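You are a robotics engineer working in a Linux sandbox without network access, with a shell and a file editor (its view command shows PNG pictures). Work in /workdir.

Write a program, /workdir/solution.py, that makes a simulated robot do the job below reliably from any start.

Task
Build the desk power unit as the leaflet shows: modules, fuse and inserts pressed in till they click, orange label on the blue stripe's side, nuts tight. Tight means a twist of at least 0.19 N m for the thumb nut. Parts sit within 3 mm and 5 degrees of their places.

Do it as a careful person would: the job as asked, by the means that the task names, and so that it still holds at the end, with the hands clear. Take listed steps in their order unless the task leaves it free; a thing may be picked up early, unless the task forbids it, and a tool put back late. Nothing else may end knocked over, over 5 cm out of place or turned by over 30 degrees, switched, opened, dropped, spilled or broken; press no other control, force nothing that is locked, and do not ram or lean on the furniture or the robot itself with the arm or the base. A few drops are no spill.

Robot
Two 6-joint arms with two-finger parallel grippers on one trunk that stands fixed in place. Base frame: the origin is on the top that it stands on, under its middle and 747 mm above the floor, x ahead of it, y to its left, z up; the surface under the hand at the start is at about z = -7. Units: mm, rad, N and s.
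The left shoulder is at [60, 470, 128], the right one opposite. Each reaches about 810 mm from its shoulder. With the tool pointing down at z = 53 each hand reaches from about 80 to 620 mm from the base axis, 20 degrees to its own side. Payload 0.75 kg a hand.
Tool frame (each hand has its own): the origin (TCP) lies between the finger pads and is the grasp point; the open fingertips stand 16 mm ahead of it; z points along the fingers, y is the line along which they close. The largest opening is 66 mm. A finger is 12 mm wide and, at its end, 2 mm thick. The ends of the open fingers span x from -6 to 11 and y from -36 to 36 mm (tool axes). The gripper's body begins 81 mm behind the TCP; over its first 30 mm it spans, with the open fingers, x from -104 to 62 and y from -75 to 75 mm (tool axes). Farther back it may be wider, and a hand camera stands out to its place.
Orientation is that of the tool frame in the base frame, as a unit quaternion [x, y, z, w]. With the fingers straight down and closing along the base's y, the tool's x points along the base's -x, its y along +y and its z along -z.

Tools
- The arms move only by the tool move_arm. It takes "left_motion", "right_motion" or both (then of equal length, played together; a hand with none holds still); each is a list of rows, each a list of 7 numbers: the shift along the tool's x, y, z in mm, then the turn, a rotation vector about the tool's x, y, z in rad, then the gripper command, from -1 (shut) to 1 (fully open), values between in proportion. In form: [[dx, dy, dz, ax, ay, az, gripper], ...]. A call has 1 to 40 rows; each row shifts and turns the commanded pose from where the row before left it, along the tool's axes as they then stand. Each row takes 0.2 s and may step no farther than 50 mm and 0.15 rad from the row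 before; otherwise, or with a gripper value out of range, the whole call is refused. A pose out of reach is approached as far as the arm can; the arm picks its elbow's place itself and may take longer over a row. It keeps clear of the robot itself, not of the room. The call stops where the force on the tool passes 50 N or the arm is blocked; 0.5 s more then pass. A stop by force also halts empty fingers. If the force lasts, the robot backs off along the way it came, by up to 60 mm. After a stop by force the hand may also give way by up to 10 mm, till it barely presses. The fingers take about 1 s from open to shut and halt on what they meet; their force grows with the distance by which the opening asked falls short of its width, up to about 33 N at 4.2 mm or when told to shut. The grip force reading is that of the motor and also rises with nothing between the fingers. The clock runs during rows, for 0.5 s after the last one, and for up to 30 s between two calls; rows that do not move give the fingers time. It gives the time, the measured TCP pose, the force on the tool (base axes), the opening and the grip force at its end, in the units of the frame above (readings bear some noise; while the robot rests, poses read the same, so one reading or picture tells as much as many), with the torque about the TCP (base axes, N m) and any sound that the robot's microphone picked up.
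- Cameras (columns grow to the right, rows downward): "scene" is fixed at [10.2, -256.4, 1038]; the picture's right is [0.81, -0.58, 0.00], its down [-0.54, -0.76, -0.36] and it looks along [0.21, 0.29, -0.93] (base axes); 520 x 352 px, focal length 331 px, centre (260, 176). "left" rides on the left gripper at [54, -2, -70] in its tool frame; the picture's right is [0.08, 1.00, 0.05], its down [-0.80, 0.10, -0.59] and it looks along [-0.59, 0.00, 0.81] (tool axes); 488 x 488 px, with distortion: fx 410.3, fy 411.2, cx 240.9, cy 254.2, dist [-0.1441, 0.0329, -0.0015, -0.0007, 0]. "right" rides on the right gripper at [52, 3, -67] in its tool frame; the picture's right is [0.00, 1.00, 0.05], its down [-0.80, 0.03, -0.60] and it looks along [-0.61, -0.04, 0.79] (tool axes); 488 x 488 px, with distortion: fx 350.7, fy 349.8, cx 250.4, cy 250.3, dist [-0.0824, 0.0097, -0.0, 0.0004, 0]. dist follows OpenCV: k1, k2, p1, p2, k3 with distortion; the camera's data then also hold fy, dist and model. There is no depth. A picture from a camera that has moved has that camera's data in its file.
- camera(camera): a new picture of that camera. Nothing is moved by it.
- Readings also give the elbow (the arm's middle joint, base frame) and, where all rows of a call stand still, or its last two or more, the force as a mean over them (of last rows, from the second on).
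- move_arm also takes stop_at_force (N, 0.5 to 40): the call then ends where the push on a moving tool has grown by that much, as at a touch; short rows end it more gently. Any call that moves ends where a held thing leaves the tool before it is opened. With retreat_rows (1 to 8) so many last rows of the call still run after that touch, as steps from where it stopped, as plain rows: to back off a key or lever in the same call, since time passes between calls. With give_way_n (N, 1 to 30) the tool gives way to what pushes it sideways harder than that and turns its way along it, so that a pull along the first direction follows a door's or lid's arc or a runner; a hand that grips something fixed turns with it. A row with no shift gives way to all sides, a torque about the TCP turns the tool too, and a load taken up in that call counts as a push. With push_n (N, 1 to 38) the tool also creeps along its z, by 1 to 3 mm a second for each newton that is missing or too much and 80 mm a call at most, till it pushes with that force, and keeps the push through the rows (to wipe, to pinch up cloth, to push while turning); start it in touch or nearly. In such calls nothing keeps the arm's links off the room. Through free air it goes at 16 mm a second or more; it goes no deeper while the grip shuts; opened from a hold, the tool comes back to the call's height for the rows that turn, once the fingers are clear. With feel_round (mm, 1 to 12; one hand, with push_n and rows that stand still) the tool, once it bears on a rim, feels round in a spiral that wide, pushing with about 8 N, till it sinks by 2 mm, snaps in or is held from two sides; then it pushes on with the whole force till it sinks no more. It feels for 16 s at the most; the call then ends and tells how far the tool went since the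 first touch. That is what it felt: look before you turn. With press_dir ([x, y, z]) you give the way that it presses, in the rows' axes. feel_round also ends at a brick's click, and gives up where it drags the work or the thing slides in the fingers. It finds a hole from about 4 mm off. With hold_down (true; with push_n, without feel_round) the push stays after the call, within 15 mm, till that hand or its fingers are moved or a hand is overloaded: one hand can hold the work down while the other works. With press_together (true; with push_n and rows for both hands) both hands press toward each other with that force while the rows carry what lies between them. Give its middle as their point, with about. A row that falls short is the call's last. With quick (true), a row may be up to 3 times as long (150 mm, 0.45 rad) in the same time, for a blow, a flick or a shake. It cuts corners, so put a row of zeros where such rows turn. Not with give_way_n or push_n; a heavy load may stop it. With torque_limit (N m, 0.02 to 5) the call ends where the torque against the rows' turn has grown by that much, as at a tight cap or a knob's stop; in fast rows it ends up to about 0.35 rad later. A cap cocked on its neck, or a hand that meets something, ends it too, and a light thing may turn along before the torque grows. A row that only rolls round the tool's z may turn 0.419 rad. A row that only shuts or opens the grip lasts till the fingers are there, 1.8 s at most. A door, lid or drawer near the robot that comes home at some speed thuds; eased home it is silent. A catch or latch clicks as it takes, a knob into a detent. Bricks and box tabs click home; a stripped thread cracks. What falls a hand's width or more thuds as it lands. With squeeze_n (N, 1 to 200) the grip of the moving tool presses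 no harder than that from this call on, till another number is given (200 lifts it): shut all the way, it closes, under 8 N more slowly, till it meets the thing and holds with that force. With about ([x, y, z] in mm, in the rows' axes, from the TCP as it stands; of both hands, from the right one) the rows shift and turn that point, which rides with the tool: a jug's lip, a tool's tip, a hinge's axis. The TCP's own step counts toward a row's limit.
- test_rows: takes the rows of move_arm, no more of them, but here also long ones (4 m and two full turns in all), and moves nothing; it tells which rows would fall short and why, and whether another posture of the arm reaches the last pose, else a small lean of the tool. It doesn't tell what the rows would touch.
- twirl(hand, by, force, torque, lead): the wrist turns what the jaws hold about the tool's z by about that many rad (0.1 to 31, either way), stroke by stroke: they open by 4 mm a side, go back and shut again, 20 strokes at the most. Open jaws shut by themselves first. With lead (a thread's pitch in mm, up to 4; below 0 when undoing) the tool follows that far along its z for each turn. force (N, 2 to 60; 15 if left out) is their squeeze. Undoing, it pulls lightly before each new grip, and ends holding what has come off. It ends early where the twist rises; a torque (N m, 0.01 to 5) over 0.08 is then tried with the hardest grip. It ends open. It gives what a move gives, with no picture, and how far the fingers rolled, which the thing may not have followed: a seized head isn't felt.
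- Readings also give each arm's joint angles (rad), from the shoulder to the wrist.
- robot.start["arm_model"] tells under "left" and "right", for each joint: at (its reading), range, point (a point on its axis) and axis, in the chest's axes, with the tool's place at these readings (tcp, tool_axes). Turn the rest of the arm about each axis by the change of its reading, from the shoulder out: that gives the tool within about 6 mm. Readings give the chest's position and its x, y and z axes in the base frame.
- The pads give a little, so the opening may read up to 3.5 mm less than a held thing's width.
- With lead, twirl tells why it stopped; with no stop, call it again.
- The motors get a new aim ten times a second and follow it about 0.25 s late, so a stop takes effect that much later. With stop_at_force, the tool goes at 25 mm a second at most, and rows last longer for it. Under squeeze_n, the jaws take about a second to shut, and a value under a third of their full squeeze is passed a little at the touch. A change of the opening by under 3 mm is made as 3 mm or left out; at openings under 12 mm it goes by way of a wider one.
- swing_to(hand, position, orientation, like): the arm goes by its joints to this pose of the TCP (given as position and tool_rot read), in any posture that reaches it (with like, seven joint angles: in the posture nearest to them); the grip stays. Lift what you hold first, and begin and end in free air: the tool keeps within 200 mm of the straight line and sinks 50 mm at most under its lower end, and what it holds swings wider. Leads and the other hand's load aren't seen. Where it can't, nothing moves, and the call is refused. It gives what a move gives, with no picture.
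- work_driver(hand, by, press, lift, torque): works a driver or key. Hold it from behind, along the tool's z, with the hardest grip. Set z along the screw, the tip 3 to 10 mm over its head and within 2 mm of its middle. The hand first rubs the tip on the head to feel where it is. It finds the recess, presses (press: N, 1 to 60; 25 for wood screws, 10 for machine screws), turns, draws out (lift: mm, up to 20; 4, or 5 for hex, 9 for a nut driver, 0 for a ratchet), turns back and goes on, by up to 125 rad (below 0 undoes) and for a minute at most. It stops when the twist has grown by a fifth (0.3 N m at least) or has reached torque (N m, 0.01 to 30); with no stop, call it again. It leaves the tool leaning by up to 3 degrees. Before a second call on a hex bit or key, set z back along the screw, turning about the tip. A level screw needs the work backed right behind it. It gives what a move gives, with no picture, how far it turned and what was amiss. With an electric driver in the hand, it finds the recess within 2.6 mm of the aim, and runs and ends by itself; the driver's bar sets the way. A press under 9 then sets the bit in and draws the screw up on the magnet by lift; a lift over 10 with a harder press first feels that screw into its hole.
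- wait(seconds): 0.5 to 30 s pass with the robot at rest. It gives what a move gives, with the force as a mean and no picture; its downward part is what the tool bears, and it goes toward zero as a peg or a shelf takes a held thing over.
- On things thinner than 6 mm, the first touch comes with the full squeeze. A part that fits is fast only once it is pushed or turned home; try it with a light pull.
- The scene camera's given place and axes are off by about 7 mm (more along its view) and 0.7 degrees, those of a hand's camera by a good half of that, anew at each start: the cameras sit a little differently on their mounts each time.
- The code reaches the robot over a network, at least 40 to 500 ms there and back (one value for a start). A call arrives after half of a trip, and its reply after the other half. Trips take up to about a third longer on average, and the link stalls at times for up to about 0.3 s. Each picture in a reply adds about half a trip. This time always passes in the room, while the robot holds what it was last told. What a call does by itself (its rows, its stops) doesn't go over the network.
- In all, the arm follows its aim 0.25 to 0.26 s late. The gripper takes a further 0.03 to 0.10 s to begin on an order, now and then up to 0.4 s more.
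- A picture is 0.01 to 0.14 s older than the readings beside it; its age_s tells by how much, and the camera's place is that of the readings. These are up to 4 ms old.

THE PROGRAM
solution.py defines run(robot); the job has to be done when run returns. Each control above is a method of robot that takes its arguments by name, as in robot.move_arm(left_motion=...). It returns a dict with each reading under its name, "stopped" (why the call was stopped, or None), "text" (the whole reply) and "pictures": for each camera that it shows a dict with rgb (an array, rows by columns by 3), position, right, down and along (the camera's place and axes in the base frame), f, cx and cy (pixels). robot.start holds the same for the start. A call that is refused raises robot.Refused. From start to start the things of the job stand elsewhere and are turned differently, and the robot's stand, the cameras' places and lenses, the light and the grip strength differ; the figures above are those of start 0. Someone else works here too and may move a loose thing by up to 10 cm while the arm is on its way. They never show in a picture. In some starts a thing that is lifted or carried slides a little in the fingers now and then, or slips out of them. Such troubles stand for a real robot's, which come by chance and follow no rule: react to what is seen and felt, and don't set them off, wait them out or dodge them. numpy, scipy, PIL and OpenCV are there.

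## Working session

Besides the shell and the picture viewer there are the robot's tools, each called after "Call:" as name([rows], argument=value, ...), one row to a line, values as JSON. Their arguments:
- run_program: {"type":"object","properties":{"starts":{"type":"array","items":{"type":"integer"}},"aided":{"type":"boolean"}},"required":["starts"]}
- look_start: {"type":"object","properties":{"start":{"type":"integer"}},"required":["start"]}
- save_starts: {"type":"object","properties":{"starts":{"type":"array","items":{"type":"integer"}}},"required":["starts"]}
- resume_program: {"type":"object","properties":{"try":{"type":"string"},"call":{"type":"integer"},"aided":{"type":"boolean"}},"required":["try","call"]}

Start 0 reads:
time: 0.0
left_position: [327.2, 129.6, 216.2]
left_tool_rot: [0.003, 1.0, 0.005, -0.005]
left_contact_force: [0.2, -0.7, 0.2]
left_ft_torque: [0.0, 0.0, -0.03]
left_finger_gap: 66.0
left_gripper_force: 0.1
left_joint angles: [0.904, 0.265, 0.0, 1.26, 0.002, 1.632, 0.899]
left_elbow: [144.1, 363.3, 401.9]
right_position: [337.1, -100.7, 215.5]
right_tool_rot: [-0.002, 1.0, -0.006, -0.004]
right_contact_force: [-0.4, 0.3, 1.0]
right_ft_torque: [-0.01, -0.01, 0.01]
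right_finger_gap: 66.0
right_gripper_force: 0.0
right_joint angles: [0.927, 0.379, 0.0, 1.091, 0.0, 1.688, 0.923]
right_elbow: [160.0, -337.0, 384.8]
chest position: [0.0, 0.0, 127.9]
chest axes: [[1.0, 0.0, 0.0], [0.0, 1.0, 0.0], [0.0, 0.0, 1.0]]
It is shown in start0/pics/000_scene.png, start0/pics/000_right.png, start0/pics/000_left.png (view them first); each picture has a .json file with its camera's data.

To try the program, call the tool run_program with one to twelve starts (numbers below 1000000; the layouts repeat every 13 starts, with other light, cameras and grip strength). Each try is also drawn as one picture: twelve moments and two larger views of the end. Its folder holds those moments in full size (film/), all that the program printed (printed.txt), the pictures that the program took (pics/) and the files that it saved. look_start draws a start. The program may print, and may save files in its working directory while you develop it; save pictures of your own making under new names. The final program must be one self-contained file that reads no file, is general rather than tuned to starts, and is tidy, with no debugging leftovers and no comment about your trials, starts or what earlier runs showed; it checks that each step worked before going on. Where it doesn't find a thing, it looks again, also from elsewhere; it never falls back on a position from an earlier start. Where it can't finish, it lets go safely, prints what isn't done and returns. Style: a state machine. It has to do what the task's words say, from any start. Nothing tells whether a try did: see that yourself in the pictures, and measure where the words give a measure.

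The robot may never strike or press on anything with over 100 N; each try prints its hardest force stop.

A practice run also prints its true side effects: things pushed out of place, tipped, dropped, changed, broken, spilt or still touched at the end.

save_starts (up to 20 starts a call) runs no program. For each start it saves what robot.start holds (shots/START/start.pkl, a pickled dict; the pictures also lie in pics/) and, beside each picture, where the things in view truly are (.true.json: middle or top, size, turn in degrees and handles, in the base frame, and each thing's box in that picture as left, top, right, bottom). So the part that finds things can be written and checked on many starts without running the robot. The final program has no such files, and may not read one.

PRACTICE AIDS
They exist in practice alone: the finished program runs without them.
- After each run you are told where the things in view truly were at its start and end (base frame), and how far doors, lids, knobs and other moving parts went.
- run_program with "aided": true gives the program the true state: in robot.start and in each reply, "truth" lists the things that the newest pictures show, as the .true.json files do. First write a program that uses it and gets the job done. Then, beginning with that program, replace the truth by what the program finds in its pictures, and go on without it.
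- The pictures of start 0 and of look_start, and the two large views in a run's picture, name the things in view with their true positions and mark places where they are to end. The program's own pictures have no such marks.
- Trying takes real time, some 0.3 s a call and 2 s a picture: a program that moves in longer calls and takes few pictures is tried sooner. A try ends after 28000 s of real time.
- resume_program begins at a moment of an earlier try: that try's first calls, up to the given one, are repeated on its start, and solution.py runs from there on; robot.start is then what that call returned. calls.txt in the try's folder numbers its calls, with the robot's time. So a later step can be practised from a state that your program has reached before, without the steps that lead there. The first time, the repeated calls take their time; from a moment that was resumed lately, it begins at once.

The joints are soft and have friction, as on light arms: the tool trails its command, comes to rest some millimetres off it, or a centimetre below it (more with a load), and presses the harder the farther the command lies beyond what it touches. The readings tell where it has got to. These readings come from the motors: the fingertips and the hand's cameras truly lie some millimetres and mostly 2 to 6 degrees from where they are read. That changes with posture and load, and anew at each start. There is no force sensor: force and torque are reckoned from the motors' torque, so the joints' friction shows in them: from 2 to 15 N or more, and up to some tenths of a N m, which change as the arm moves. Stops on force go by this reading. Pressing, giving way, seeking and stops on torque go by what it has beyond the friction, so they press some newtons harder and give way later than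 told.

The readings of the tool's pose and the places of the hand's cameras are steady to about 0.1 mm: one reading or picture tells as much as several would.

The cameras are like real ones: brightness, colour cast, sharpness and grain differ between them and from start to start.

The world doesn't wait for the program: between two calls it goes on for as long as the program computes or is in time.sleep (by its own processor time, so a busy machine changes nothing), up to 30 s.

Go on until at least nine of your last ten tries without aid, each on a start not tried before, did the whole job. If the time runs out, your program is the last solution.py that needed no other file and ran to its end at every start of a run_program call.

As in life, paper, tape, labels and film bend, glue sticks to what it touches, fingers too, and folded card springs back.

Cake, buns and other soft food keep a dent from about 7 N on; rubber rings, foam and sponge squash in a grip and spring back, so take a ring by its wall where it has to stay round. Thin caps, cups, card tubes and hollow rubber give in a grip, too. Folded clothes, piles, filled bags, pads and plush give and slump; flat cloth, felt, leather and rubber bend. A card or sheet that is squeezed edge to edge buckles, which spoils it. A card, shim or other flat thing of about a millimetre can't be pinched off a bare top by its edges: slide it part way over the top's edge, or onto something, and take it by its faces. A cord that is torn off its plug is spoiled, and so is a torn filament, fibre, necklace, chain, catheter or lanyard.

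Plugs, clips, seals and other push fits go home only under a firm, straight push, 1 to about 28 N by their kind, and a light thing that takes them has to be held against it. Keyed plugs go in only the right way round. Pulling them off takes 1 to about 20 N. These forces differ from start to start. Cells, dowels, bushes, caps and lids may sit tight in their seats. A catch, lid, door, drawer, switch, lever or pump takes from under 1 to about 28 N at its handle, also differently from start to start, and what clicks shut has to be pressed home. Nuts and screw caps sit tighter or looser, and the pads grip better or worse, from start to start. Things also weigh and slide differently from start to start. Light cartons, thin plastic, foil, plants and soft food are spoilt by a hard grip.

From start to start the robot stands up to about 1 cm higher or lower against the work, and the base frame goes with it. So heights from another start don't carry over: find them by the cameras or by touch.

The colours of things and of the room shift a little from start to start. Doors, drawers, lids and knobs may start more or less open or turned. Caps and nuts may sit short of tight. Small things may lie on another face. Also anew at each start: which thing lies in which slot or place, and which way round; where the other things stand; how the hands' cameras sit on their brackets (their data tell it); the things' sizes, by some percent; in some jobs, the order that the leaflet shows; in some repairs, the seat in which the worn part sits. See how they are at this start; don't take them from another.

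```bash
cd /workdir; ls -laR . | head -50; cat start0/pics/*.json; nproc; free -g
```

```text
.:
total 16
drwxr-xr-x  4 agent agent 4096 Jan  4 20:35 .
drwxr-xr-x 22 root  root  4096 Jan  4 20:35 ..
drwxr-xr-x  2 agent agent 4096 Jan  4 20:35 pics
drwxr-xr-x  3 agent agent 4096 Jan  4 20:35 start0

./pics:
total 8
drwxr-xr-x 2 agent agent 4096 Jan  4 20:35 .
drwxr-xr-x 4 agent agent 4096 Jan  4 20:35 ..

./start0:
total 12
drwxr-xr-x 3 agent agent 4096 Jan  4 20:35 .
drwxr-xr-x 4 agent agent 4096 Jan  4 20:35 ..
drwxr-xr-x 2 agent agent 4096 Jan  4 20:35 pics

./start0/pics:
total 788
drwxr-xr-x 2 agent agent   4096 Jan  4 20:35 .
drwxr-xr-x 3 agent agent   4096 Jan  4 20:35 ..
-rw-r--r-- 1 agent agent    276 Jan  1  1970 000_left.json
-rw-r--r-- 1 agent agent 254777 Jan  1  1970 000_left.png
-rw-r--r-- 1 agent agent    266 Jan  1  1970 000_right.json
-rw-r--r-- 1 agent agent 260746 Jan  1  1970 000_right.png
-rw-r--r-- 1 agent agent    196 Jan  1  1970 000_scene.json
-rw-r--r-- 1 agent agent 264550 Jan  1  1970 000_scene.png
{"position": [273.1, 126.9, 287.6], "right": [-0.0775, 0.9961, -0.0434], "down": [0.8101, 0.0883, 0.5796], "along": [0.5812, 0.0098, -0.8137], "f": 410.3, "cx": 240.9, "cy": 254.2, "fy": 411.2, "dist": [-0.1441, 0.0329, -0.0015, -0.0007, 0], "model": "radial", "age_s": 0.047}{"position": [286.0, -97.3, 283.3], "right": [-0.0018, 0.998, -0.0628], "down": [0.8, 0.0391, 0.5988], "along": [0.6, -0.0491, -0.7984], "f": 350.7, "cx": 250.4, "cy": 250.3, "fy": 349.8, "dist": [-0.0824, 0.0097, -0.0, 0.0004, 0], "model": "radial", "age_s": 0.046}{"position": [10.2, -256.4, 1038.0], "right": [0.8119, -0.5838, 0.0], "down": [-0.5443, -0.7569, -0.3617], "along": [0.2112, 0.2937, -0.9323], "f": 331.4, "cx": 260.0, "cy": 176.0, "age_s": 0.086}2
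               total        used        free      shared  buff/cache   available
Mem:               3           0           3           0           0           3
Swap:              0           0           0
```

View /workdir/start0/pics/000_scene.png

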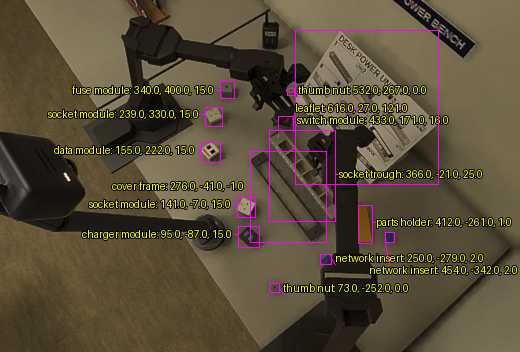

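View /workdir/start0/pics/000_right.png

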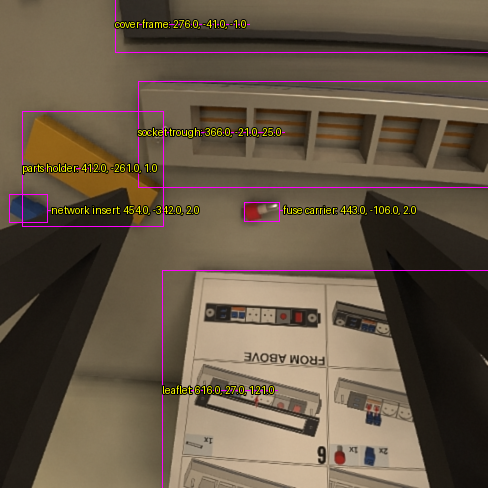

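View /workdir/start0/pics/000_left.png

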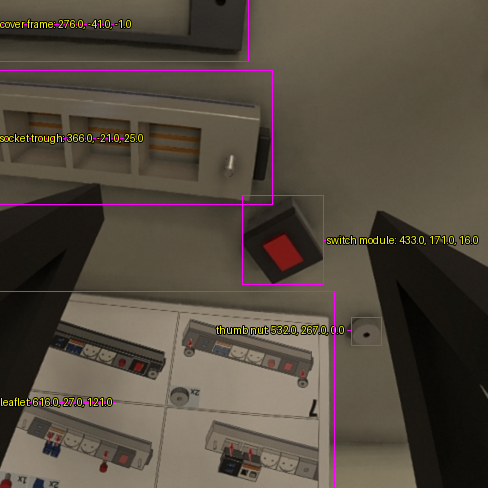

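Call:
save_starts(starts=[0,1,2,3,4,5,6,7,8,9,10,11,12,13,14,15,16,17,18,19])

```text
shots/0: start.pkl, pics/000_scene.true.json, pics/000_right.true.json, pics/000_left.true.json
shots/1: start.pkl, pics/000_scene.true.json, pics/000_right.true.json, pics/000_left.true.json
shots/2: start.pkl, pics/000_scene.true.json, pics/000_right.true.json, pics/000_left.true.json
shots/3: start.pkl, pics/000_scene.true.json, pics/000_right.true.json, pics/000_left.true.json
shots/4: start.pkl, pics/000_scene.true.json, pics/000_right.true.json, pics/000_left.true.json
shots/5: start.pkl, pics/000_scene.true.json, pics/000_right.true.json, pics/000_left.true.json
shots/6: start.pkl, pics/000_scene.true.json, pics/000_right.true.json, pics/000_left.true.json
shots/7: start.pkl, pics/000_scene.true.json, pics/000_right.true.json, pics/000_left.true.json
shots/8: start.pkl, pics/000_scene.true.json, pics/000_right.true.json, pics/000_left.true.json
shots/9: start.pkl, pics/000_scene.true.json, pics/000_right.true.json, pics/000_left.true.json
shots/10: start.pkl, pics/000_scene.true.json, pics/000_right.true.json, pics/000_left.true.json
shots/11: start.pkl, pics/000_scene.true.json, pics/000_right.true.json, pics/000_left.true.json
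shots/12: start.pkl, pics/000_scene.true.json, pics/000_right.true.json, pics/000_left.true.json
shots/13: start.pkl, pics/000_scene.true.json, pics/000_right.true.json, pics/000_left.true.json
shots/14: start.pkl, pics/000_scene.true.json, pics/000_right.true.json, pics/000_left.true.json
shots/15: start.pkl, pics/000_scene.true.json, pics/000_right.true.json, pics/000_left.true.json
shots/16: start.pkl, pics/000_scene.true.json, pics/000_right.true.json, pics/000_left.true.json
shots/17: start.pkl, pics/000_scene.true.json, pics/000_right.true.json, pics/000_left.true.json
shots/18: start.pkl, pics/000_scene.true.json, pics/000_right.true.json, pics/000_left.true.json
shots/19: start.pkl, pics/000_scene.true.json, pics/000_right.true.json, pics/000_left.true.json
```

```bash
cd /workdir; ls -R . | head -60; python3 -c "import cv2, scipy, numpy; print(cv2.__version__, scipy.__version__, numpy.__version__)"; pip list 2>/dev/null; which gcc g++ cc
```

```text
.:
pics
shots
start0

./pics:

./shots:
0
1
10
11
12
13
14
15
16
17
18
19
2
3
4
5
6
7
8
9

./shots/0:
pics
start.pkl

./shots/0/pics:
000_left.json
000_left.png
000_left.true.json
000_right.json
000_right.png
000_right.true.json
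000_scene.json
000_scene.png
000_scene.true.json

./shots/1:
pics
start.pkl

./shots/1/pics:
000_left.json
000_left.png
000_left.true.json
000_right.json
000_right.png
000_right.true.json
000_scene.json
000_scene.png
000_scene.true.json

./shots/10:
4.12.0 1.16.1 2.3.5which: no gcc in (/usr/local/sbin:/usr/local/bin:/usr/sbin:/usr/bin:/sbin:/bin)
which: no g++ in (/usr/local/sbin:/usr/local/bin:/usr/sbin:/usr/bin:/sbin:/bin)
which: no cc in (/usr/local/sbin:/usr/local/bin:/usr/sbin:/usr/bin:/sbin:/bin)
```

```bash
cd /workdir; cat shots/0/pics/000_scene.true.json; echo; cat shots/0/pics/000_right.true.json; echo; python3 -c "
import pickle
s=pickle.load(open('shots/0/start.pkl','rb'))
for k,v in s.items():
    if k=='pictures':
        for c,p in v.items(): print(c,{a:(b if a!='rgb' else b.shape) for a,b in p.items()})
    else: print(k,repr(v))
"; python3 --version; python3 -c "
import pkgutil
print([m.name for m in pkgutil.iter_modules() if 'site-packages' in str(m.module_finder) or 'dist-packages' in str(m.module_finder)])"
```

```text
{"time_s": 0.0, "things": [{"name": "socket trough", "centre": [366.0, -21.0, 25.0], "size": [347.0, 57.0, 64.0], "yaw": -91.0, "tilt": 0, "foot_top_z": [-7.0, 57.0], "box": [269, 130, 335, 221]}, {"name": "cover frame", "centre": [276.0, -41.0, -1.0], "size": [338.0, 57.0, 12.0], "yaw": -90.0, "tilt": 0, "foot_top_z": [-7.0, 5.0], "box": [250, 151, 326, 242]}, {"name": "switch module", "centre": [433.0, 171.0, 16.0], "size": [44.0, 44.0, 46.0], "yaw": -51.0, "tilt": 0, "foot_top_z": [-7.0, 39.0], "box": [278, 116, 293, 130]}, {"name": "fuse module", "centre": [340.0, 400.0, 15.0], "size": [44.0, 44.0, 42.0], "yaw": 49.0, "tilt": 0, "foot_top_z": [-7.0, 36.0], "box": [220, 81, 234, 98]}, {"name": "socket module", "centre": [239.0, 330.0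, 15.0], "size": [44.0, 44.0, 42.0], "yaw": 171.0, "tilt": 0, "foot_top_z": [-7.0, 36.0], "box": [205, 107, 222, 126]}, {"name": "socket module", "centre": [141.0, -7.0, 15.0], "size": [44.0, 44.0, 42.0], "yaw": 27.0, "tilt": 0, "foot_top_z": [-7.0, 36.0], "box": [237, 197, 255, 217]}, {"name": "data module", "centre": [155.0, 222.0, 15.0], "size": [44.0, 44.0, 42.0], "yaw": -85.0, "tilt": 0, "foot_top_z": [-7.0, 36.0], "box": [201, 142, 220, 162]}, {"name": "charger module", "centre": [95.0, -87.0, 15.0], "size": [44.0, 44.0, 42.0], "yaw": -168.0, "tilt": 0, "foot_top_z": [-7.0, 36.0], "box": [238, 226, 259, 247]}, {"name": "fuse carrier", "centre": [443.0, -106.0, 2.0], "size": [17.0, 17.0, 30.0], "yaw": -71.0, "tilt": 91, "foot_top_z": [-7.0, 11.0]}, {"name": "network insert", "centre": [250.0, -279.0, 2.0], "size": [17.0, 19.0, 29.0], "yaw": 4.0, "tilt": 85, "foot_top_z": [-8.0, 12.0], "box": [320, 254, 331, 264]}, {"name": "network insert", "centre": [454.0, -342.0, 2.0], "size": [17.0, 19.0, 29.0], "yaw": -122.0, "tilt": 85, "foot_top_z": [-8.0, 12.0], "box": [385, 232, 394, 242]}, {"name": "thumb nut", "centre": [532.0, 267.0, 0.0], "size": [26.0, 24.0, 14.0], "yaw": -74.0, "tilt": 0, "foot_top_z": [-7.0, 7.0], "box": [287, 88, 294, 95]}, {"name": "thumb nut", "centre": [73.0, -252.0, 0.0], "size": [26.0, 24.0, 14.0], "yaw": -60.0, "tilt": 0, "foot_top_z": [-7.0, 7.0], "box": [270, 283, 279, 292]}, {"name": "parts holder", "centre": [412.0, -261.0, 1.0], "size": [118.0, 43.0, 16.0], "yaw": -124.0, "tilt": 180, "foot_top_z": [-7.0, 9.0], "box": [358, 205, 372, 243]}, {"name": "leaflet", "centre": [616.0, 27.0, 121.0], "size": [404.0, 185.0, 255.0], "yaw": -90.0, "tilt": 0, "foot_top_z": [-7.0, 248.0], "box": [295, 30, 438, 184]}]}
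{"time_s": 0.0, "things": [{"name": "socket trough", "centre": [366.0, -21.0, 25.0], "size": [347.0, 57.0, 64.0], "yaw": -91.0, "tilt": 0, "foot_top_z": [-7.0, 57.0], "box": [138, 81, 512, 187]}, {"name": "cover frame", "centre": [276.0, -41.0, -1.0], "size": [338.0, 57.0, 12.0], "yaw": -90.0, "tilt": 0, "foot_top_z": [-7.0, 5.0], "box": [115, -8, 506, 52]}, {"name": "switch module", "centre": [433.0, 171.0, 16.0], "size": [44.0, 44.0, 46.0], "yaw": -51.0, "tilt": 0, "foot_top_z": [-7.0, 39.0]}, {"name": "fuse module", "centre": [340.0, 400.0, 15.0], "size": [44.0, 44.0, 42.0], "yaw": 49.0, "tilt": 0, "foot_top_z": [-7.0, 36.0]}, {"name": "socket module", "centre": [239.0, 330.0, 15.0], "size": [44.0, 44.0, 42.0], "yaw": 171.0, "tilt": 0, "foot_top_z": [-7.0, 36.0]}, {"name": "socket module", "centre": [141.0, -7.0, 15.0], "size": [44.0, 44.0, 42.0], "yaw": 27.0, "tilt": 0, "foot_top_z": [-7.0, 36.0]}, {"name": "data module", "centre": [155.0, 222.0, 15.0], "size": [44.0, 44.0, 42.0], "yaw": -85.0, "tilt": 0, "foot_top_z": [-7.0, 36.0]}, {"name": "charger module", "centre": [95.0, -87.0, 15.0], "size": [44.0, 44.0, 42.0], "yaw": -168.0, "tilt": 0, "foot_top_z": [-7.0, 36.0]}, {"name": "fuse carrier", "centre": [443.0, -106.0, 2.0], "size": [17.0, 17.0, 30.0], "yaw": -71.0, "tilt": 91, "foot_top_z": [-7.0, 11.0], "box": [244, 202, 279, 221]}, {"name": "network insert", "centre": [250.0, -279.0, 2.0], "size": [17.0, 19.0, 29.0], "yaw": 4.0, "tilt": 85, "foot_top_z": [-8.0, 12.0]}, {"name": "network insert", "centre": [454.0, -342.0, 2.0], "size": [17.0, 19.0, 29.0], "yaw": -122.0, "tilt": 85, "foot_top_z": [-8.0, 12.0], "box": [9, 194, 47, 222]}, {"name": "thumb nut", "centre": [532.0, 267.0, 0.0], "size": [26.0, 24.0, 14.0], "yaw": -74.0, "tilt": 0, "foot_top_z": [-7.0, 7.0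]}, {"name": "thumb nut", "centre": [73.0, -252.0, 0.0], "size": [26.0, 24.0, 14.0], "yaw": -60.0, "tilt": 0, "foot_top_z": [-7.0, 7.0]}, {"name": "parts holder", "centre": [412.0, -261.0, 1.0], "size": [118.0, 43.0, 16.0], "yaw": -124.0, "tilt": 180, "foot_top_z": [-7.0, 9.0], "box": [22, 111, 163, 226]}, {"name": "leaflet", "centre": [616.0, 27.0, 121.0], "size": [404.0, 185.0, 255.0], "yaw": -90.0, "tilt": 0, "foot_top_z": [-7.0, 248.0], "box": [162, 270, 513, 511]}]}
stopped None
text 'time: 0.0\nleft_position: [327.2, 129.6, 216.2]\nleft_tool_rot: [0.003, 1.0, 0.005, -0.005]\nleft_contact_force: [0.2, -0.7, 0.2]\nleft_ft_torque: [0.0, 0.0, -0.03]\nleft_finger_gap: 66.0\nleft_gripper_force: 0.1\nleft_joint angles: [0.904, 0.265, 0.0, 1.26, 0.002, 1.632, 0.899]\nleft_elbow: [144.1, 363.3, 401.9]\nright_position: [337.1, -100.7, 215.5]\nright_tool_rot: [-0.002, 1.0, -0.006, -0.004]\nright_contact_force: [-0.4, 0.3, 1.0]\nright_ft_torque: [-0.01, -0.01, 0.01]\nright_finger_gap: 66.0\nright_gripper_force: 0.0\nright_joint angles: [0.927, 0.379, 0.0, 1.091, 0.0, 1.688, 0.923]\nright_elbow: [160.0, -337.0, 384.8]\nchest position: [0.0, 0.0, 127.9]\nchest axes: [[1.0, 0.0, 0.0], [0.0, 1.0, 0.0], [0.0, 0.0, 1.0]]'
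time 0.0
left_position [327.2, 129.6, 216.2]
left_tool_rot [0.003, 1.0, 0.005, -0.005]
left_contact_force [0.2, -0.7, 0.2]
left_ft_torque [0.0, 0.0, -0.03]
left_finger_gap 66.0
left_gripper_force 0.1
left_joint angles [0.904, 0.265, 0.0, 1.26, 0.002, 1.632, 0.899]
left_elbow [144.1, 363.3, 401.9]
right_position [337.1, -100.7, 215.5]
right_tool_rot [-0.002, 1.0, -0.006, -0.004]
right_contact_force [-0.4, 0.3, 1.0]
right_ft_torque [-0.01, -0.01, 0.01]
right_finger_gap 66.0
right_gripper_force 0.0
right_joint angles [0.927, 0.379, 0.0, 1.091, 0.0, 1.688, 0.923]
right_elbow [160.0, -337.0, 384.8]
chest position [0.0, 0.0, 127.9]
chest axes [[1.0, 0.0, 0.0], [0.0, 1.0, 0.0], [0.0, 0.0, 1.0]]
scene {'position': array([  10.2, -256.4, 1038. ]), 'right': array([ 0.8119, -0.5838,  0.    ]), 'down': array([-0.5443, -0.7569, -0.3617]), 'along': array([ 0.2112,  0.2937, -0.9323]), 'f': 331.4, 'cx': 260.0, 'cy': 176.0, 'age_s': 0.086, 'rgb': (352, 520, 3)}
right {'position': array([286. , -97.3, 283.3]), 'right': array([-0.0018,  0.998 , -0.0628]), 'down': array([0.8   , 0.0391, 0.5988]), 'along': array([ 0.6   , -0.0491, -0.7984]), 'f': 350.7, 'cx': 250.4, 'cy': 250.3, 'fy': 349.8, 'dist': array([-0.0824,  0.0097, -0.    ,  0.0004,  0.    ]), 'model': 'radial', 'age_s': 0.046, 'rgb': (488, 488, 3)}
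left {'position': array([273.1, 126.9, 287.6]), 'right': array([-0.0775,  0.9961, -0.0434]), 'down': array([0.8101, 0.0883, 0.5796]), 'along': array([ 0.5812,  0.0098, -0.8137]), 'f': 410.3, 'cx': 240.9, 'cy': 254.2, 'fy': 411.2, 'dist': array([-0.1441,  0.0329, -0.0015, -0.0007,  0.    ]), 'model': 'radial', 'age_s': 0.047, 'rgb': (488, 488, 3)}
arm_model {'left': {'at': [0.90426, 0.26494, 0.0, 1.25926, 0.00244, 1.63258, 0.89815], 'range': [[-3.05433, 3.05433], [-1.81514, 1.22173], [0.0, 0.0], [0.03491, 3.10669], [-3.05433, 3.05433], [-1.8326, 2.19911], [-3.05433, 3.05433]], 'point': [[60.0, 470.0, -48.0], [60.0, 470.0, 0.0], [60.0, 470.0, 0.0], [144.1, 363.1, 274.0], [267.6, 206.1, 283.3], [329.4, 127.6, 287.9], [328.2, 128.6, 183.2]], 'axis': [[0.0, 0.0, -1.0], [0.786, 0.6183, 0.0], [0.0, 0.0, 0.0], [0.786, 0.6183, 0.0], [-0.6176, 0.7851, -0.0466], [0.786, 0.6182, -0.0025], [0.0114, -0.0105, 0.9999]], 'slides': [False, False, False, False, False, False, False], 'tcp': [327.2, 129.6, 88.2], 'tool_axes': [[-0.9999, 0.0055, 0.0107], [0.0056, 0.9999, 0.0104], [-0.0106, 0.0105, -0.9999]]}, 'right': {'at': [0.92694, 0.37821, 0.0, 1.09083, -0.00035, 1.68738, 0.92293], 'range': [[-3.05433, 3.05433], [-1.81514, 1.22173], [0.0, 0.0], [0.03491, 3.10669], [-3.05433, 3.05433], [-1.8326, 2.19911], [-3.05433, 3.05433]], 'point': [[60.0, -470.0, -48.0], [60.0, -470.0, 0.0], [60.0, -470.0, 0.0], [159.7, -337.1, 256.9], [279.1, -178.0, 277.2], [338.8, -98.4, 287.3], [337.9, -99.7, 182.6]], 'axis': [[0.0, 0.0, 1.0], [-0.7998, 0.6002, 0.0], [0.0, 0.0, 0.0], [-0.7998, 0.6002, 0.0], [0.5971, 0.7957, 0.1016], [-0.7998, 0.6003, -0.0004], [-0.0086, -0.0121, -0.9999]], 'slides': [False, False, False, False, False, False, False], 'tcp': [337.2, -100.8, 87.6], 'tool_axes': [[-1.0, -0.0032, 0.0079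], [-0.0033, 0.9999, -0.012], [-0.0078, -0.0121, -0.9999]]}}
Python 3.13.15
['OpenGL', 'PIL', 'absl', 'etils', 'fsspec', 'glfw', 'importlib_resources', 'mujoco', 'numpy', 'scipy', 'typing_extensions', 'zipp']
```

Call:
look_start(start=1)

```text
time: 0.0
left_position: [327.4, 130.6, 219.2]
left_tool_rot: [0.003, 1.0, 0.006, -0.004]
left_contact_force: [-1.3, 0.7, 0.1]
left_ft_torque: [-0.03, -0.02, 0.01]
left_finger_gap: 65.9
left_gripper_force: 0.0
left_joint angles: [0.904, 0.264, 0.0, 1.251, 0.0, 1.642, 0.897]
left_elbow: [143.8, 364.0, 401.9]
right_position: [322.3, -141.6, 219.6]
right_tool_rot: [-0.003, 1.0, -0.006, -0.004]
right_contact_force: [-0.4, 0.2, -0.4]
right_ft_torque: [-0.01, 0.0, -0.03]
right_finger_gap: 65.9
right_gripper_force: 0.0
right_joint angles: [0.897, 0.218, 0.0, 1.312, 0.0, 1.623, 0.89]
right_elbow: [137.0, -374.0, 408.1]
chest position: [-0.1, 0.0, 128.1]
chest axes: [[1.0, 0.0003, 0.0], [-0.0003, 1.0, 0.0], [0.0, 0.0, 1.0]]
pictures: runs/002_start1/pics/000_scene.png, runs/002_start1/pics/000_right.png, runs/002_start1/pics/000_left.png
```

```bash
cd /workdir; cat > /tmp/tab.py <<'E'
import json,pickle
for s in range(20):
    t=json.load(open(f'shots/{s}/pics/000_scene.true.json'))['things']
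    st=pickle.load(open(f'shots/{s}/start.pkl','rb'))
    p=st['pictures']
    print('---',s,'scene',p['scene']['position'],p['scene']['along'],p['scene']['f'],p['scene']['rgb'].shape,'L',p['left']['f'],p['left']['rgb'].shape,'R',p['right']['f'],p['right']['rgb'].shape)
    if s<4 or s in (13,14):
      for x in t: print('  ',x['name'],x['centre'],x['size'],x['yaw'],x['tilt'],x['foot_top_z'])
E
python3 /tmp/tab.py
```

```text
--- 0 scene [  10.2 -256.4 1038. ] [ 0.2112  0.2937 -0.9323] 331.4 (352, 520, 3) L 410.3 (488, 488, 3) R 350.7 (488, 488, 3)
   socket trough [366.0, -21.0, 25.0] [347.0, 57.0, 64.0] -91.0 0 [-7.0, 57.0]
   cover frame [276.0, -41.0, -1.0] [338.0, 57.0, 12.0] -90.0 0 [-7.0, 5.0]
   switch module [433.0, 171.0, 16.0] [44.0, 44.0, 46.0] -51.0 0 [-7.0, 39.0]
   fuse module [340.0, 400.0, 15.0] [44.0, 44.0, 42.0] 49.0 0 [-7.0, 36.0]
   socket module [239.0, 330.0, 15.0] [44.0, 44.0, 42.0] 171.0 0 [-7.0, 36.0]
   socket module [141.0, -7.0, 15.0] [44.0, 44.0, 42.0] 27.0 0 [-7.0, 36.0]
   data module [155.0, 222.0, 15.0] [44.0, 44.0, 42.0] -85.0 0 [-7.0, 36.0]
   charger module [95.0, -87.0, 15.0] [44.0, 44.0, 42.0] -168.0 0 [-7.0, 36.0]
   fuse carrier [443.0, -106.0, 2.0] [17.0, 17.0, 30.0] -71.0 91 [-7.0, 11.0]
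   network insert [250.0, -279.0, 2.0] [17.0, 19.0, 29.0] 4.0 85 [-8.0, 12.0]
   network insert [454.0, -342.0, 2.0] [17.0, 19.0, 29.0] -122.0 85 [-8.0, 12.0]
   thumb nut [532.0, 267.0, 0.0] [26.0, 24.0, 14.0] -74.0 0 [-7.0, 7.0]
   thumb nut [73.0, -252.0, 0.0] [26.0, 24.0, 14.0] -60.0 0 [-7.0, 7.0]
   parts holder [412.0, -261.0, 1.0] [118.0, 43.0, 16.0] -124.0 180 [-7.0, 9.0]
   leaflet [616.0, 27.0, 121.0] [404.0, 185.0, 255.0] -90.0 0 [-7.0, 248.0]
--- 1 scene [ -22.3  825.5 1122. ] [ 0.1681 -0.5766 -0.7995] 483.6 (352, 520, 3) L 376.7 (488, 488, 3) R 399.0 (488, 488, 3)
   socket trough [427.0, 7.0, 28.0] [367.0, 60.0, 68.0] -99.0 0 [-5.0, 62.0]
   cover frame [216.0, 0.0, 1.0] [357.0, 60.0, 12.0] -119.0 0 [-5.0, 7.0]
   switch module [465.0, -270.0, 19.0] [47.0, 47.0, 48.0] 165.0 0 [-5.0, 43.0]
   fuse module [441.0, 230.0, 17.0] [47.0, 47.0, 45.0] -78.0 0 [-5.0, 39.0]
   socket module [267.0, -435.0, 17.0] [47.0, 47.0, 45.0] -131.0 0 [-5.0, 39.0]
   socket module [300.0, 440.0, 17.0] [47.0, 47.0, 45.0] -33.0 0 [-5.0, 39.0]
   data module [343.0, 343.0, 17.0] [47.0, 47.0, 45.0] 153.0 0 [-5.0, 39.0]
   charger module [323.0, 272.0, 17.0] [47.0, 47.0, 45.0] -155.0 0 [-5.0, 39.0]
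   fuse carrier [76.0, 247.0, 4.0] [18.0, 18.0, 32.0] 6.0 91 [-6.0, 13.0]
   network insert [177.0, -227.0, 4.0] [18.0, 20.0, 31.0] -117.0 85 [-7.0, 14.0]
   network insert [186.0, -355.0, 4.0] [18.0, 20.0, 31.0] -103.0 85 [-7.0, 14.0]
   thumb nut [148.0, -331.0, 2.0] [27.0, 26.0, 15.0] -19.0 0 [-5.0, 9.0]
   thumb nut [585.0, -292.0, 2.0] [27.0, 26.0, 15.0] -132.0 0 [-5.0, 9.0]
   parts holder [387.0, -292.0, 3.0] [125.0, 46.0, 17.0] -88.0 0 [-5.0, 11.0]
   leaflet [596.0, -23.0, 118.0] [391.0, 180.0, 247.0] -97.0 0 [-5.0, 242.0]
--- 2 scene [ -24.8 -306.3 1075.7] [ 0.3395  0.256  -0.9051] 418.5 (352, 520, 3) L 377.4 (488, 488, 3) R 327.2 (488, 488, 3)
   socket trough [371.0, -12.0, 32.0] [373.0, 61.0, 69.0] -98.0 0 [-2.0, 66.0]
   cover frame [266.0, -129.0, 4.0] [363.0, 61.0, 13.0] -96.0 0 [-2.0, 10.0]
   switch module [351.0, 347.0, 22.0] [48.0, 48.0, 49.0] 29.0 0 [-2.0, 47.0]
   fuse module [342.0, -515.0, 20.0] [48.0, 48.0, 45.0] 67.0 0 [-2.0, 43.0]
   socket module [310.0, 258.0, 20.0] [48.0, 48.0, 45.0] -93.0 0 [-2.0, 43.0]
   socket module [464.0, 58.0, 20.0] [48.0, 48.0, 45.0] 133.0 0 [-2.0, 43.0]
   data module [121.0, 108.0, 20.0] [48.0, 48.0, 45.0] 161.0 0 [-2.0, 43.0]
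   charger module [579.0, -255.0, 20.0] [48.0, 48.0, 45.0] -129.0 0 [-2.0, 43.0]
   fuse carrier [473.0, -67.0, 7.0] [18.0, 18.0, 33.0] -62.0 91 [-4.0, 17.0]
   network insert [187.0, 22.0, 7.0] [19.0, 20.0, 32.0] 0.0 85 [-4.0, 17.0]
   network insert [164.0, -212.0, 7.0] [19.0, 20.0, 32.0] -138.0 85 [-4.0, 17.0]
   thumb nut [245.0, 387.0, 5.0] [27.0, 26.0, 15.0] 100.0 0 [-2.0, 12.0]
   thumb nut [505.0, -197.0, 5.0] [27.0, 26.0, 15.0] 169.0 0 [-2.0, 12.0]
   parts holder [366.0, -372.0, 6.0] [127.0, 46.0, 17.0] -146.0 0 [-2.0, 15.0]
   leaflet [632.0, 33.0, 125.0] [402.0, 184.0, 254.0] -96.0 0 [-2.0, 252.0]
--- 3 scene [   7.    12.5 1071.5] [ 0.2307 -0.0215 -0.9728] 420.0 (352, 520, 3) L 395.1 (488, 488, 3) R 333.8 (488, 488, 3)
   socket trough [361.0, -25.0, 27.0] [356.0, 58.0, 66.0] -105.0 0 [-6.0, 59.0]
   cover frame [156.0, 6.0, 0.0] [347.0, 58.0, 12.0] -107.0 0 [-6.0, 6.0]
   switch module [354.0, 237.0, 17.0] [46.0, 46.0, 47.0] 137.0 0 [-6.0, 41.0]
   fuse module [516.0, 251.0, 16.0] [46.0, 46.0, 43.0] -67.0 0 [-6.0, 37.0]
   socket module [172.0, -244.0, 16.0] [46.0, 46.0, 43.0] 78.0 0 [-6.0, 37.0]
   socket module [253.0, -332.0, 16.0] [46.0, 46.0, 43.0] -50.0 0 [-6.0, 37.0]
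   data module [424.0, 302.0, 16.0] [46.0, 46.0, 43.0] 67.0 0 [-6.0, 37.0]
   charger module [419.0, 399.0, 16.0] [46.0, 46.0, 43.0] 28.0 0 [-6.0, 37.0]
   fuse carrier [426.0, -189.0, 3.0] [17.0, 17.0, 31.0] 59.0 91 [-10.0, 15.0]
   network insert [203.0, 219.0, 2.0] [18.0, 19.0, 30.0] -45.0 85 [-8.0, 13.0]
   network insert [370.0, -251.0, 2.0] [18.0, 19.0, 30.0] 122.0 85 [-8.0, 13.0]
   thumb nut [442.0, 0.0, 1.0] [26.0, 25.0, 14.0] 119.0 0 [-6.0, 8.0]
   thumb nut [199.0, -412.0, 1.0] [26.0, 25.0, 14.0] -56.0 0 [-6.0, 8.0]
   leaflet [589.0, -17.0, 126.0] [418.0, 192.0, 264.0] -95.0 0 [-6.0, 258.0]
   parts holder [342.0, -378.0, 16.0] [121.0, 44.0, 16.0] -110.0 90 [-6.0, 38.0]
   two-way radio [641.0, 436.0, 22.0] [56.0, 33.0, 178.0] 52.0 90 [-6.0, 50.0]
--- 4 scene [-115.2  302.  1453.1] [ 0.205  -0.1772 -0.9626] 438.4 (352, 520, 3) L 384.7 (488, 488, 3) R 364.9 (488, 488, 3)
--- 5 scene [ -13.2 1024.8  500.5] [ 0.2302 -0.8758 -0.4242] 483.6 (352, 520, 3) L 317.0 (488, 488, 3) R 356.5 (488, 488, 3)
--- 6 scene [-87.8  -2.2 646. ] [ 0.5179 -0.0157 -0.8553] 235.4 (352, 520, 3) L 391.6 (488, 488, 3) R 360.3 (488, 488, 3)
--- 7 scene [ -71.2  379.5 1394.3] [ 0.289  -0.2411 -0.9265] 483.6 (352, 520, 3) L 367.3 (488, 488, 3) R 363.4 (488, 488, 3)
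--- 8 scene [-428.9 1075.7 1170.4] [ 0.4334 -0.6238 -0.6504] 483.6 (352, 520, 3) L 407.6 (488, 488, 3) R 334.8 (488, 488, 3)
--- 9 scene [-339.4  770.3 1083.6] [ 0.4076 -0.582  -0.7036] 483.6 (352, 520, 3) L 335.9 (488, 488, 3) R 373.6 (488, 488, 3)
--- 10 scene [-168.7  121.4 1295.9] [ 0.3767 -0.0772 -0.9231] 483.6 (352, 520, 3) L 348.3 (488, 488, 3) R 324.0 (488, 488, 3)
--- 11 scene [ 108.6  128.7 1049.6] [ 0.2236 -0.0938 -0.9701] 332.6 (352, 520, 3) L 361.8 (488, 488, 3) R 366.2 (488, 488, 3)
--- 12 scene [-660.2  845.3  609.4] [ 0.7617 -0.5409 -0.3567] 483.6 (352, 520, 3) L 346.4 (488, 488, 3) R 371.6 (488, 488, 3)
--- 13 scene [ -17.4  206.8 1060.5] [ 0.2233 -0.1512 -0.963 ] 376.1 (352, 520, 3) L 362.9 (488, 488, 3) R 366.5 (488, 488, 3)
   socket trough [366.0, -21.0, 25.0] [347.0, 57.0, 64.0] -91.0 0 [-7.0, 57.0]
   cover frame [276.0, -41.0, -1.0] [338.0, 57.0, 12.0] -90.0 0 [-7.0, 5.0]
   switch module [433.0, 171.0, 16.0] [44.0, 44.0, 46.0] -51.0 0 [-7.0, 39.0]
   fuse module [340.0, 400.0, 15.0] [44.0, 44.0, 42.0] 49.0 0 [-7.0, 36.0]
   socket module [239.0, 330.0, 15.0] [44.0, 44.0, 42.0] 171.0 0 [-7.0, 36.0]
   socket module [141.0, -7.0, 15.0] [44.0, 44.0, 42.0] 27.0 0 [-7.0, 36.0]
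   data module [155.0, 222.0, 15.0] [44.0, 44.0, 42.0] -85.0 0 [-7.0, 36.0]
   charger module [95.0, -87.0, 15.0] [44.0, 44.0, 42.0] -168.0 0 [-7.0, 36.0]
   fuse carrier [443.0, -106.0, 2.0] [17.0, 17.0, 30.0] -69.0 91 [-7.0, 11.0]
   network insert [252.0, -279.0, 2.0] [17.0, 19.0, 29.0] 4.0 85 [-8.0, 12.0]
   network insert [454.0, -343.0, 2.0] [17.0, 19.0, 29.0] -122.0 85 [-8.0, 12.0]
   thumb nut [532.0, 267.0, 0.0] [26.0, 24.0, 14.0] -74.0 0 [-7.0, 7.0]
   thumb nut [73.0, -252.0, 0.0] [26.0, 24.0, 14.0] -60.0 0 [-7.0, 7.0]
   parts holder [412.0, -261.0, 1.0] [118.0, 43.0, 16.0] -124.0 180 [-7.0, 9.0]
   leaflet [616.0, 27.0, 121.0] [404.0, 185.0, 255.0] -90.0 0 [-7.0, 248.0]
   two-way radio [599.0, 486.0, 79.0] [62.0, 36.0, 172.0] -41.0 0 [-7.0, 165.0]
--- 14 scene [ -22.3 -174.2 1046.5] [ 0.2446  0.1814 -0.9525] 359.3 (352, 520, 3) L 334.2 (488, 488, 3) R 355.8 (488, 488, 3)
   socket trough [427.0, 6.0, 28.0] [367.0, 60.0, 68.0] -99.0 0 [-5.0, 62.0]
   cover frame [216.0, -1.0, 1.0] [357.0, 60.0, 12.0] -119.0 0 [-5.0, 7.0]
   switch module [465.0, -270.0, 19.0] [47.0, 47.0, 48.0] 165.0 0 [-5.0, 43.0]
   fuse module [441.0, 230.0, 17.0] [47.0, 47.0, 45.0] -78.0 0 [-5.0, 39.0]
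   socket module [300.0, 440.0, 17.0] [47.0, 47.0, 45.0] -33.0 0 [-5.0, 39.0]
   data module [343.0, 343.0, 17.0] [47.0, 47.0, 45.0] 153.0 0 [-5.0, 39.0]
   charger module [324.0, 272.0, 17.0] [47.0, 47.0, 45.0] -155.0 0 [-5.0, 39.0]
   fuse carrier [77.0, 247.0, 4.0] [18.0, 18.0, 32.0] 6.0 91 [-6.0, 13.0]
   network insert [177.0, -227.0, 4.0] [18.0, 20.0, 31.0] -117.0 85 [-7.0, 14.0]
   network insert [187.0, -351.0, 4.0] [18.0, 20.0, 31.0] -103.0 85 [-7.0, 14.0]
   thumb nut [148.0, -331.0, 2.0] [27.0, 26.0, 15.0] -19.0 0 [-5.0, 9.0]
   thumb nut [585.0, -292.0, 2.0] [27.0, 26.0, 15.0] -132.0 0 [-5.0, 9.0]
   parts holder [387.0, -292.0, 3.0] [125.0, 46.0, 17.0] -88.0 0 [-5.0, 11.0]
   leaflet [595.0, -24.0, 118.0] [391.0, 180.0, 247.0] -97.0 0 [-5.0, 242.0]
--- 15 scene [ -45.1 -281.5 1075.7] [ 0.3686  0.2132 -0.9048] 420.9 (352, 520, 3) L 320.1 (488, 488, 3) R 361.0 (488, 488, 3)
--- 16 scene [-103.2  119.5 1027.8] [ 0.3195 -0.0888 -0.9434] 432.4 (352, 520, 3) L 347.9 (488, 488, 3) R 375.1 (488, 488, 3)
--- 17 scene [-220.4  290.5 1427.6] [ 0.2585 -0.16   -0.9527] 483.6 (352, 520, 3) L 337.6 (488, 488, 3) R 336.5 (488, 488, 3)
--- 18 scene [-104.5  128.6 1142.2] [ 0.3091 -0.0573 -0.9493] 402.5 (352, 520, 3) L 357.1 (488, 488, 3) R 372.8 (488, 488, 3)
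--- 19 scene [  92.2 -228.6 1028.9] [ 0.2297  0.2217 -0.9477] 446.6 (352, 520, 3) L 383.4 (488, 488, 3) R 385.9 (488, 488, 3)
```

```bash
cd /workdir; mkdir -p v; python3 -c "
import pickle,numpy as np,cv2
ims=[]
for s in range(12):
    st=pickle.load(open(f'shots/{s}/start.pkl','rb'))
    im=st['pictures']['scene']['rgb'][:,:,::-1]
    ims.append(cv2.resize(im,(520,352)))
cv2.imwrite('v/scenes.png',np.vstack([np.hstack(ims[i:i+3]) for i in range(0,12,3)]))
"
```

```text
(no output)
```

View /workdir/v/scenes.png

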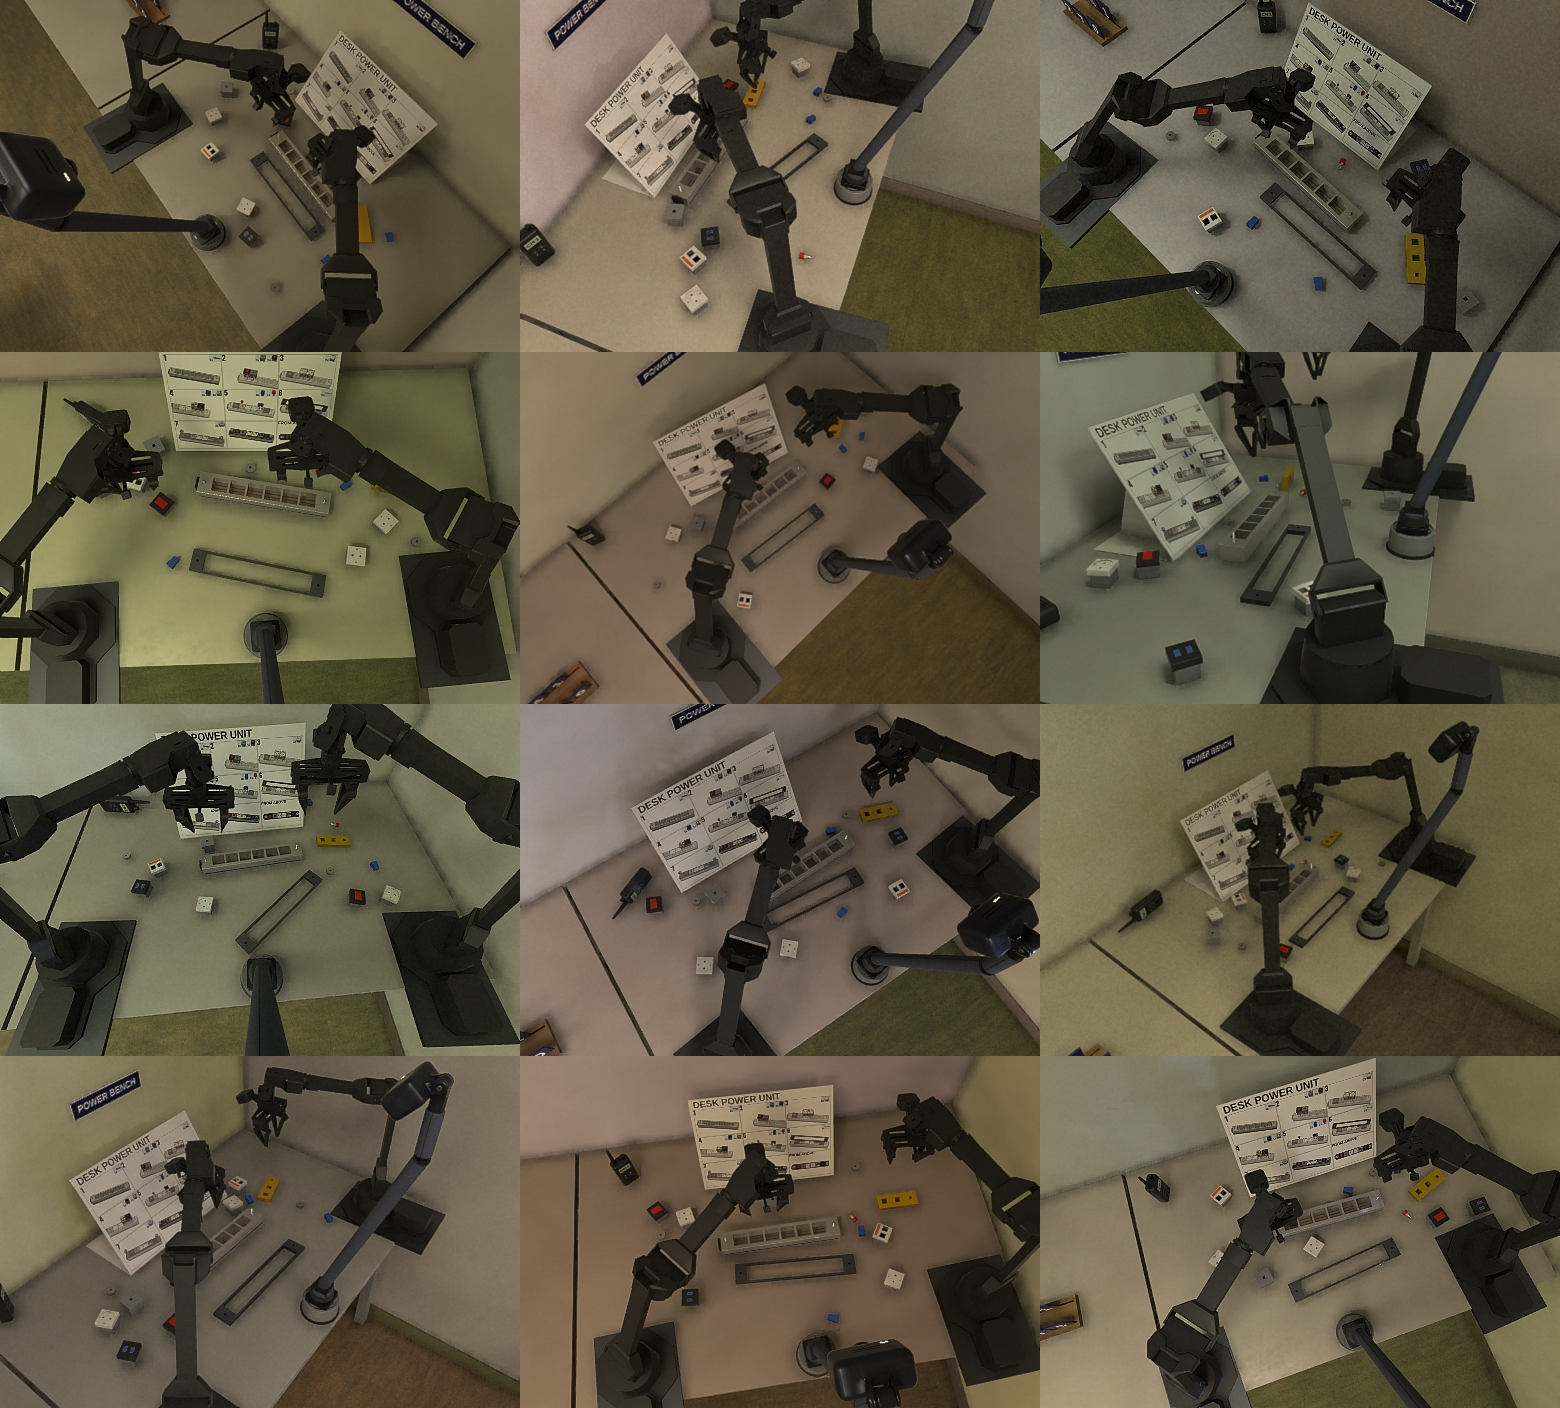

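```bash
cd /workdir; cat > solution.py <<'E'
import numpy as np, os, sys, time
from scipy.spatial.transform import Rotation as Rot
DOWN=np.array([[-1,0,0],[0,1,0],[0,0,-1.]])
def pose(r,h): return np.array(r[h+'_position']),Rot.from_quat(r[h+'_tool_rot']).as_matrix()
def rows(p0,R0,p1,R1,g,step=30,astep=.12):
    rv=Rot.from_matrix(R0.T@R1).as_rotvec()
    n=int(max(1,np.ceil(np.linalg.norm(p1-p0)/step),np.ceil(np.linalg.norm(rv)/astep)))
    out=[];R=R0
    for i in range(n):
        out.append([*(R.T@(p1-p0)/n),*(rv/n),g]);R=R@Rot.from_rotvec(rv/n).as_matrix()
    return [[float(x) for x in r] for r in out]
def run(robot):
    print(os.getcwd(),os.listdir('.'),os.path.exists('/workdir/shots'),os.cpu_count())
    print([m for m in dir(robot) if not m.startswith('_')])
    r=robot.start
    cmd={h:pose(r,h) for h in('left','right')}
    def go(h,p,R,g=1):
        nonlocal r
        p=np.array(p,float)
        t=time.time()
        r=robot.move_arm(**{h+'_motion':rows(*cmd[h],p,R,g)})
        cmd[h]=(p,R)
        q,Q=pose(r,h)
        print(h,'t',r['time'],'real %.2f'%(time.time()-t),'err',(q-p).round(1),np.degrees(Rot.from_matrix(Q@R.T).as_rotvec()).round(2),r['stopped'],list(r['pictures']),r[h+'_contact_force'])
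    def still(h):
        nonlocal r
        r=robot.move_arm(**{h+'_motion':[[0,0,0,0,0,0,1]]})
        print('still',r['time'],r[h+'_position'])
    still('left');still('left');still('left')
    print(r['text'])
    pitch=lambda a:Rot.from_euler('y',-a,degrees=True).as_matrix()@DOWN
    go('right',[300,-350,250],DOWN)
    go('left',[400,27,300],pitch(30))
    still('left');still('left')
    t=time.time();c=robot.camera(camera='left');print(time.time()-t,c['text'],list(c))
    for y in (150,27,-100):
        for (x,z) in ((560,290),(500,210),(450,140)):
            go('left',[x,y,z],pitch(30))
            robot.camera(camera='left')
    go('left',[300,350,250],DOWN)
    robot.camera(camera='scene')
    print(robot.test_rows(left_motion=[[-700,0,0,0,0,0,1]])['text'])
E
```

```text
(no output)
```

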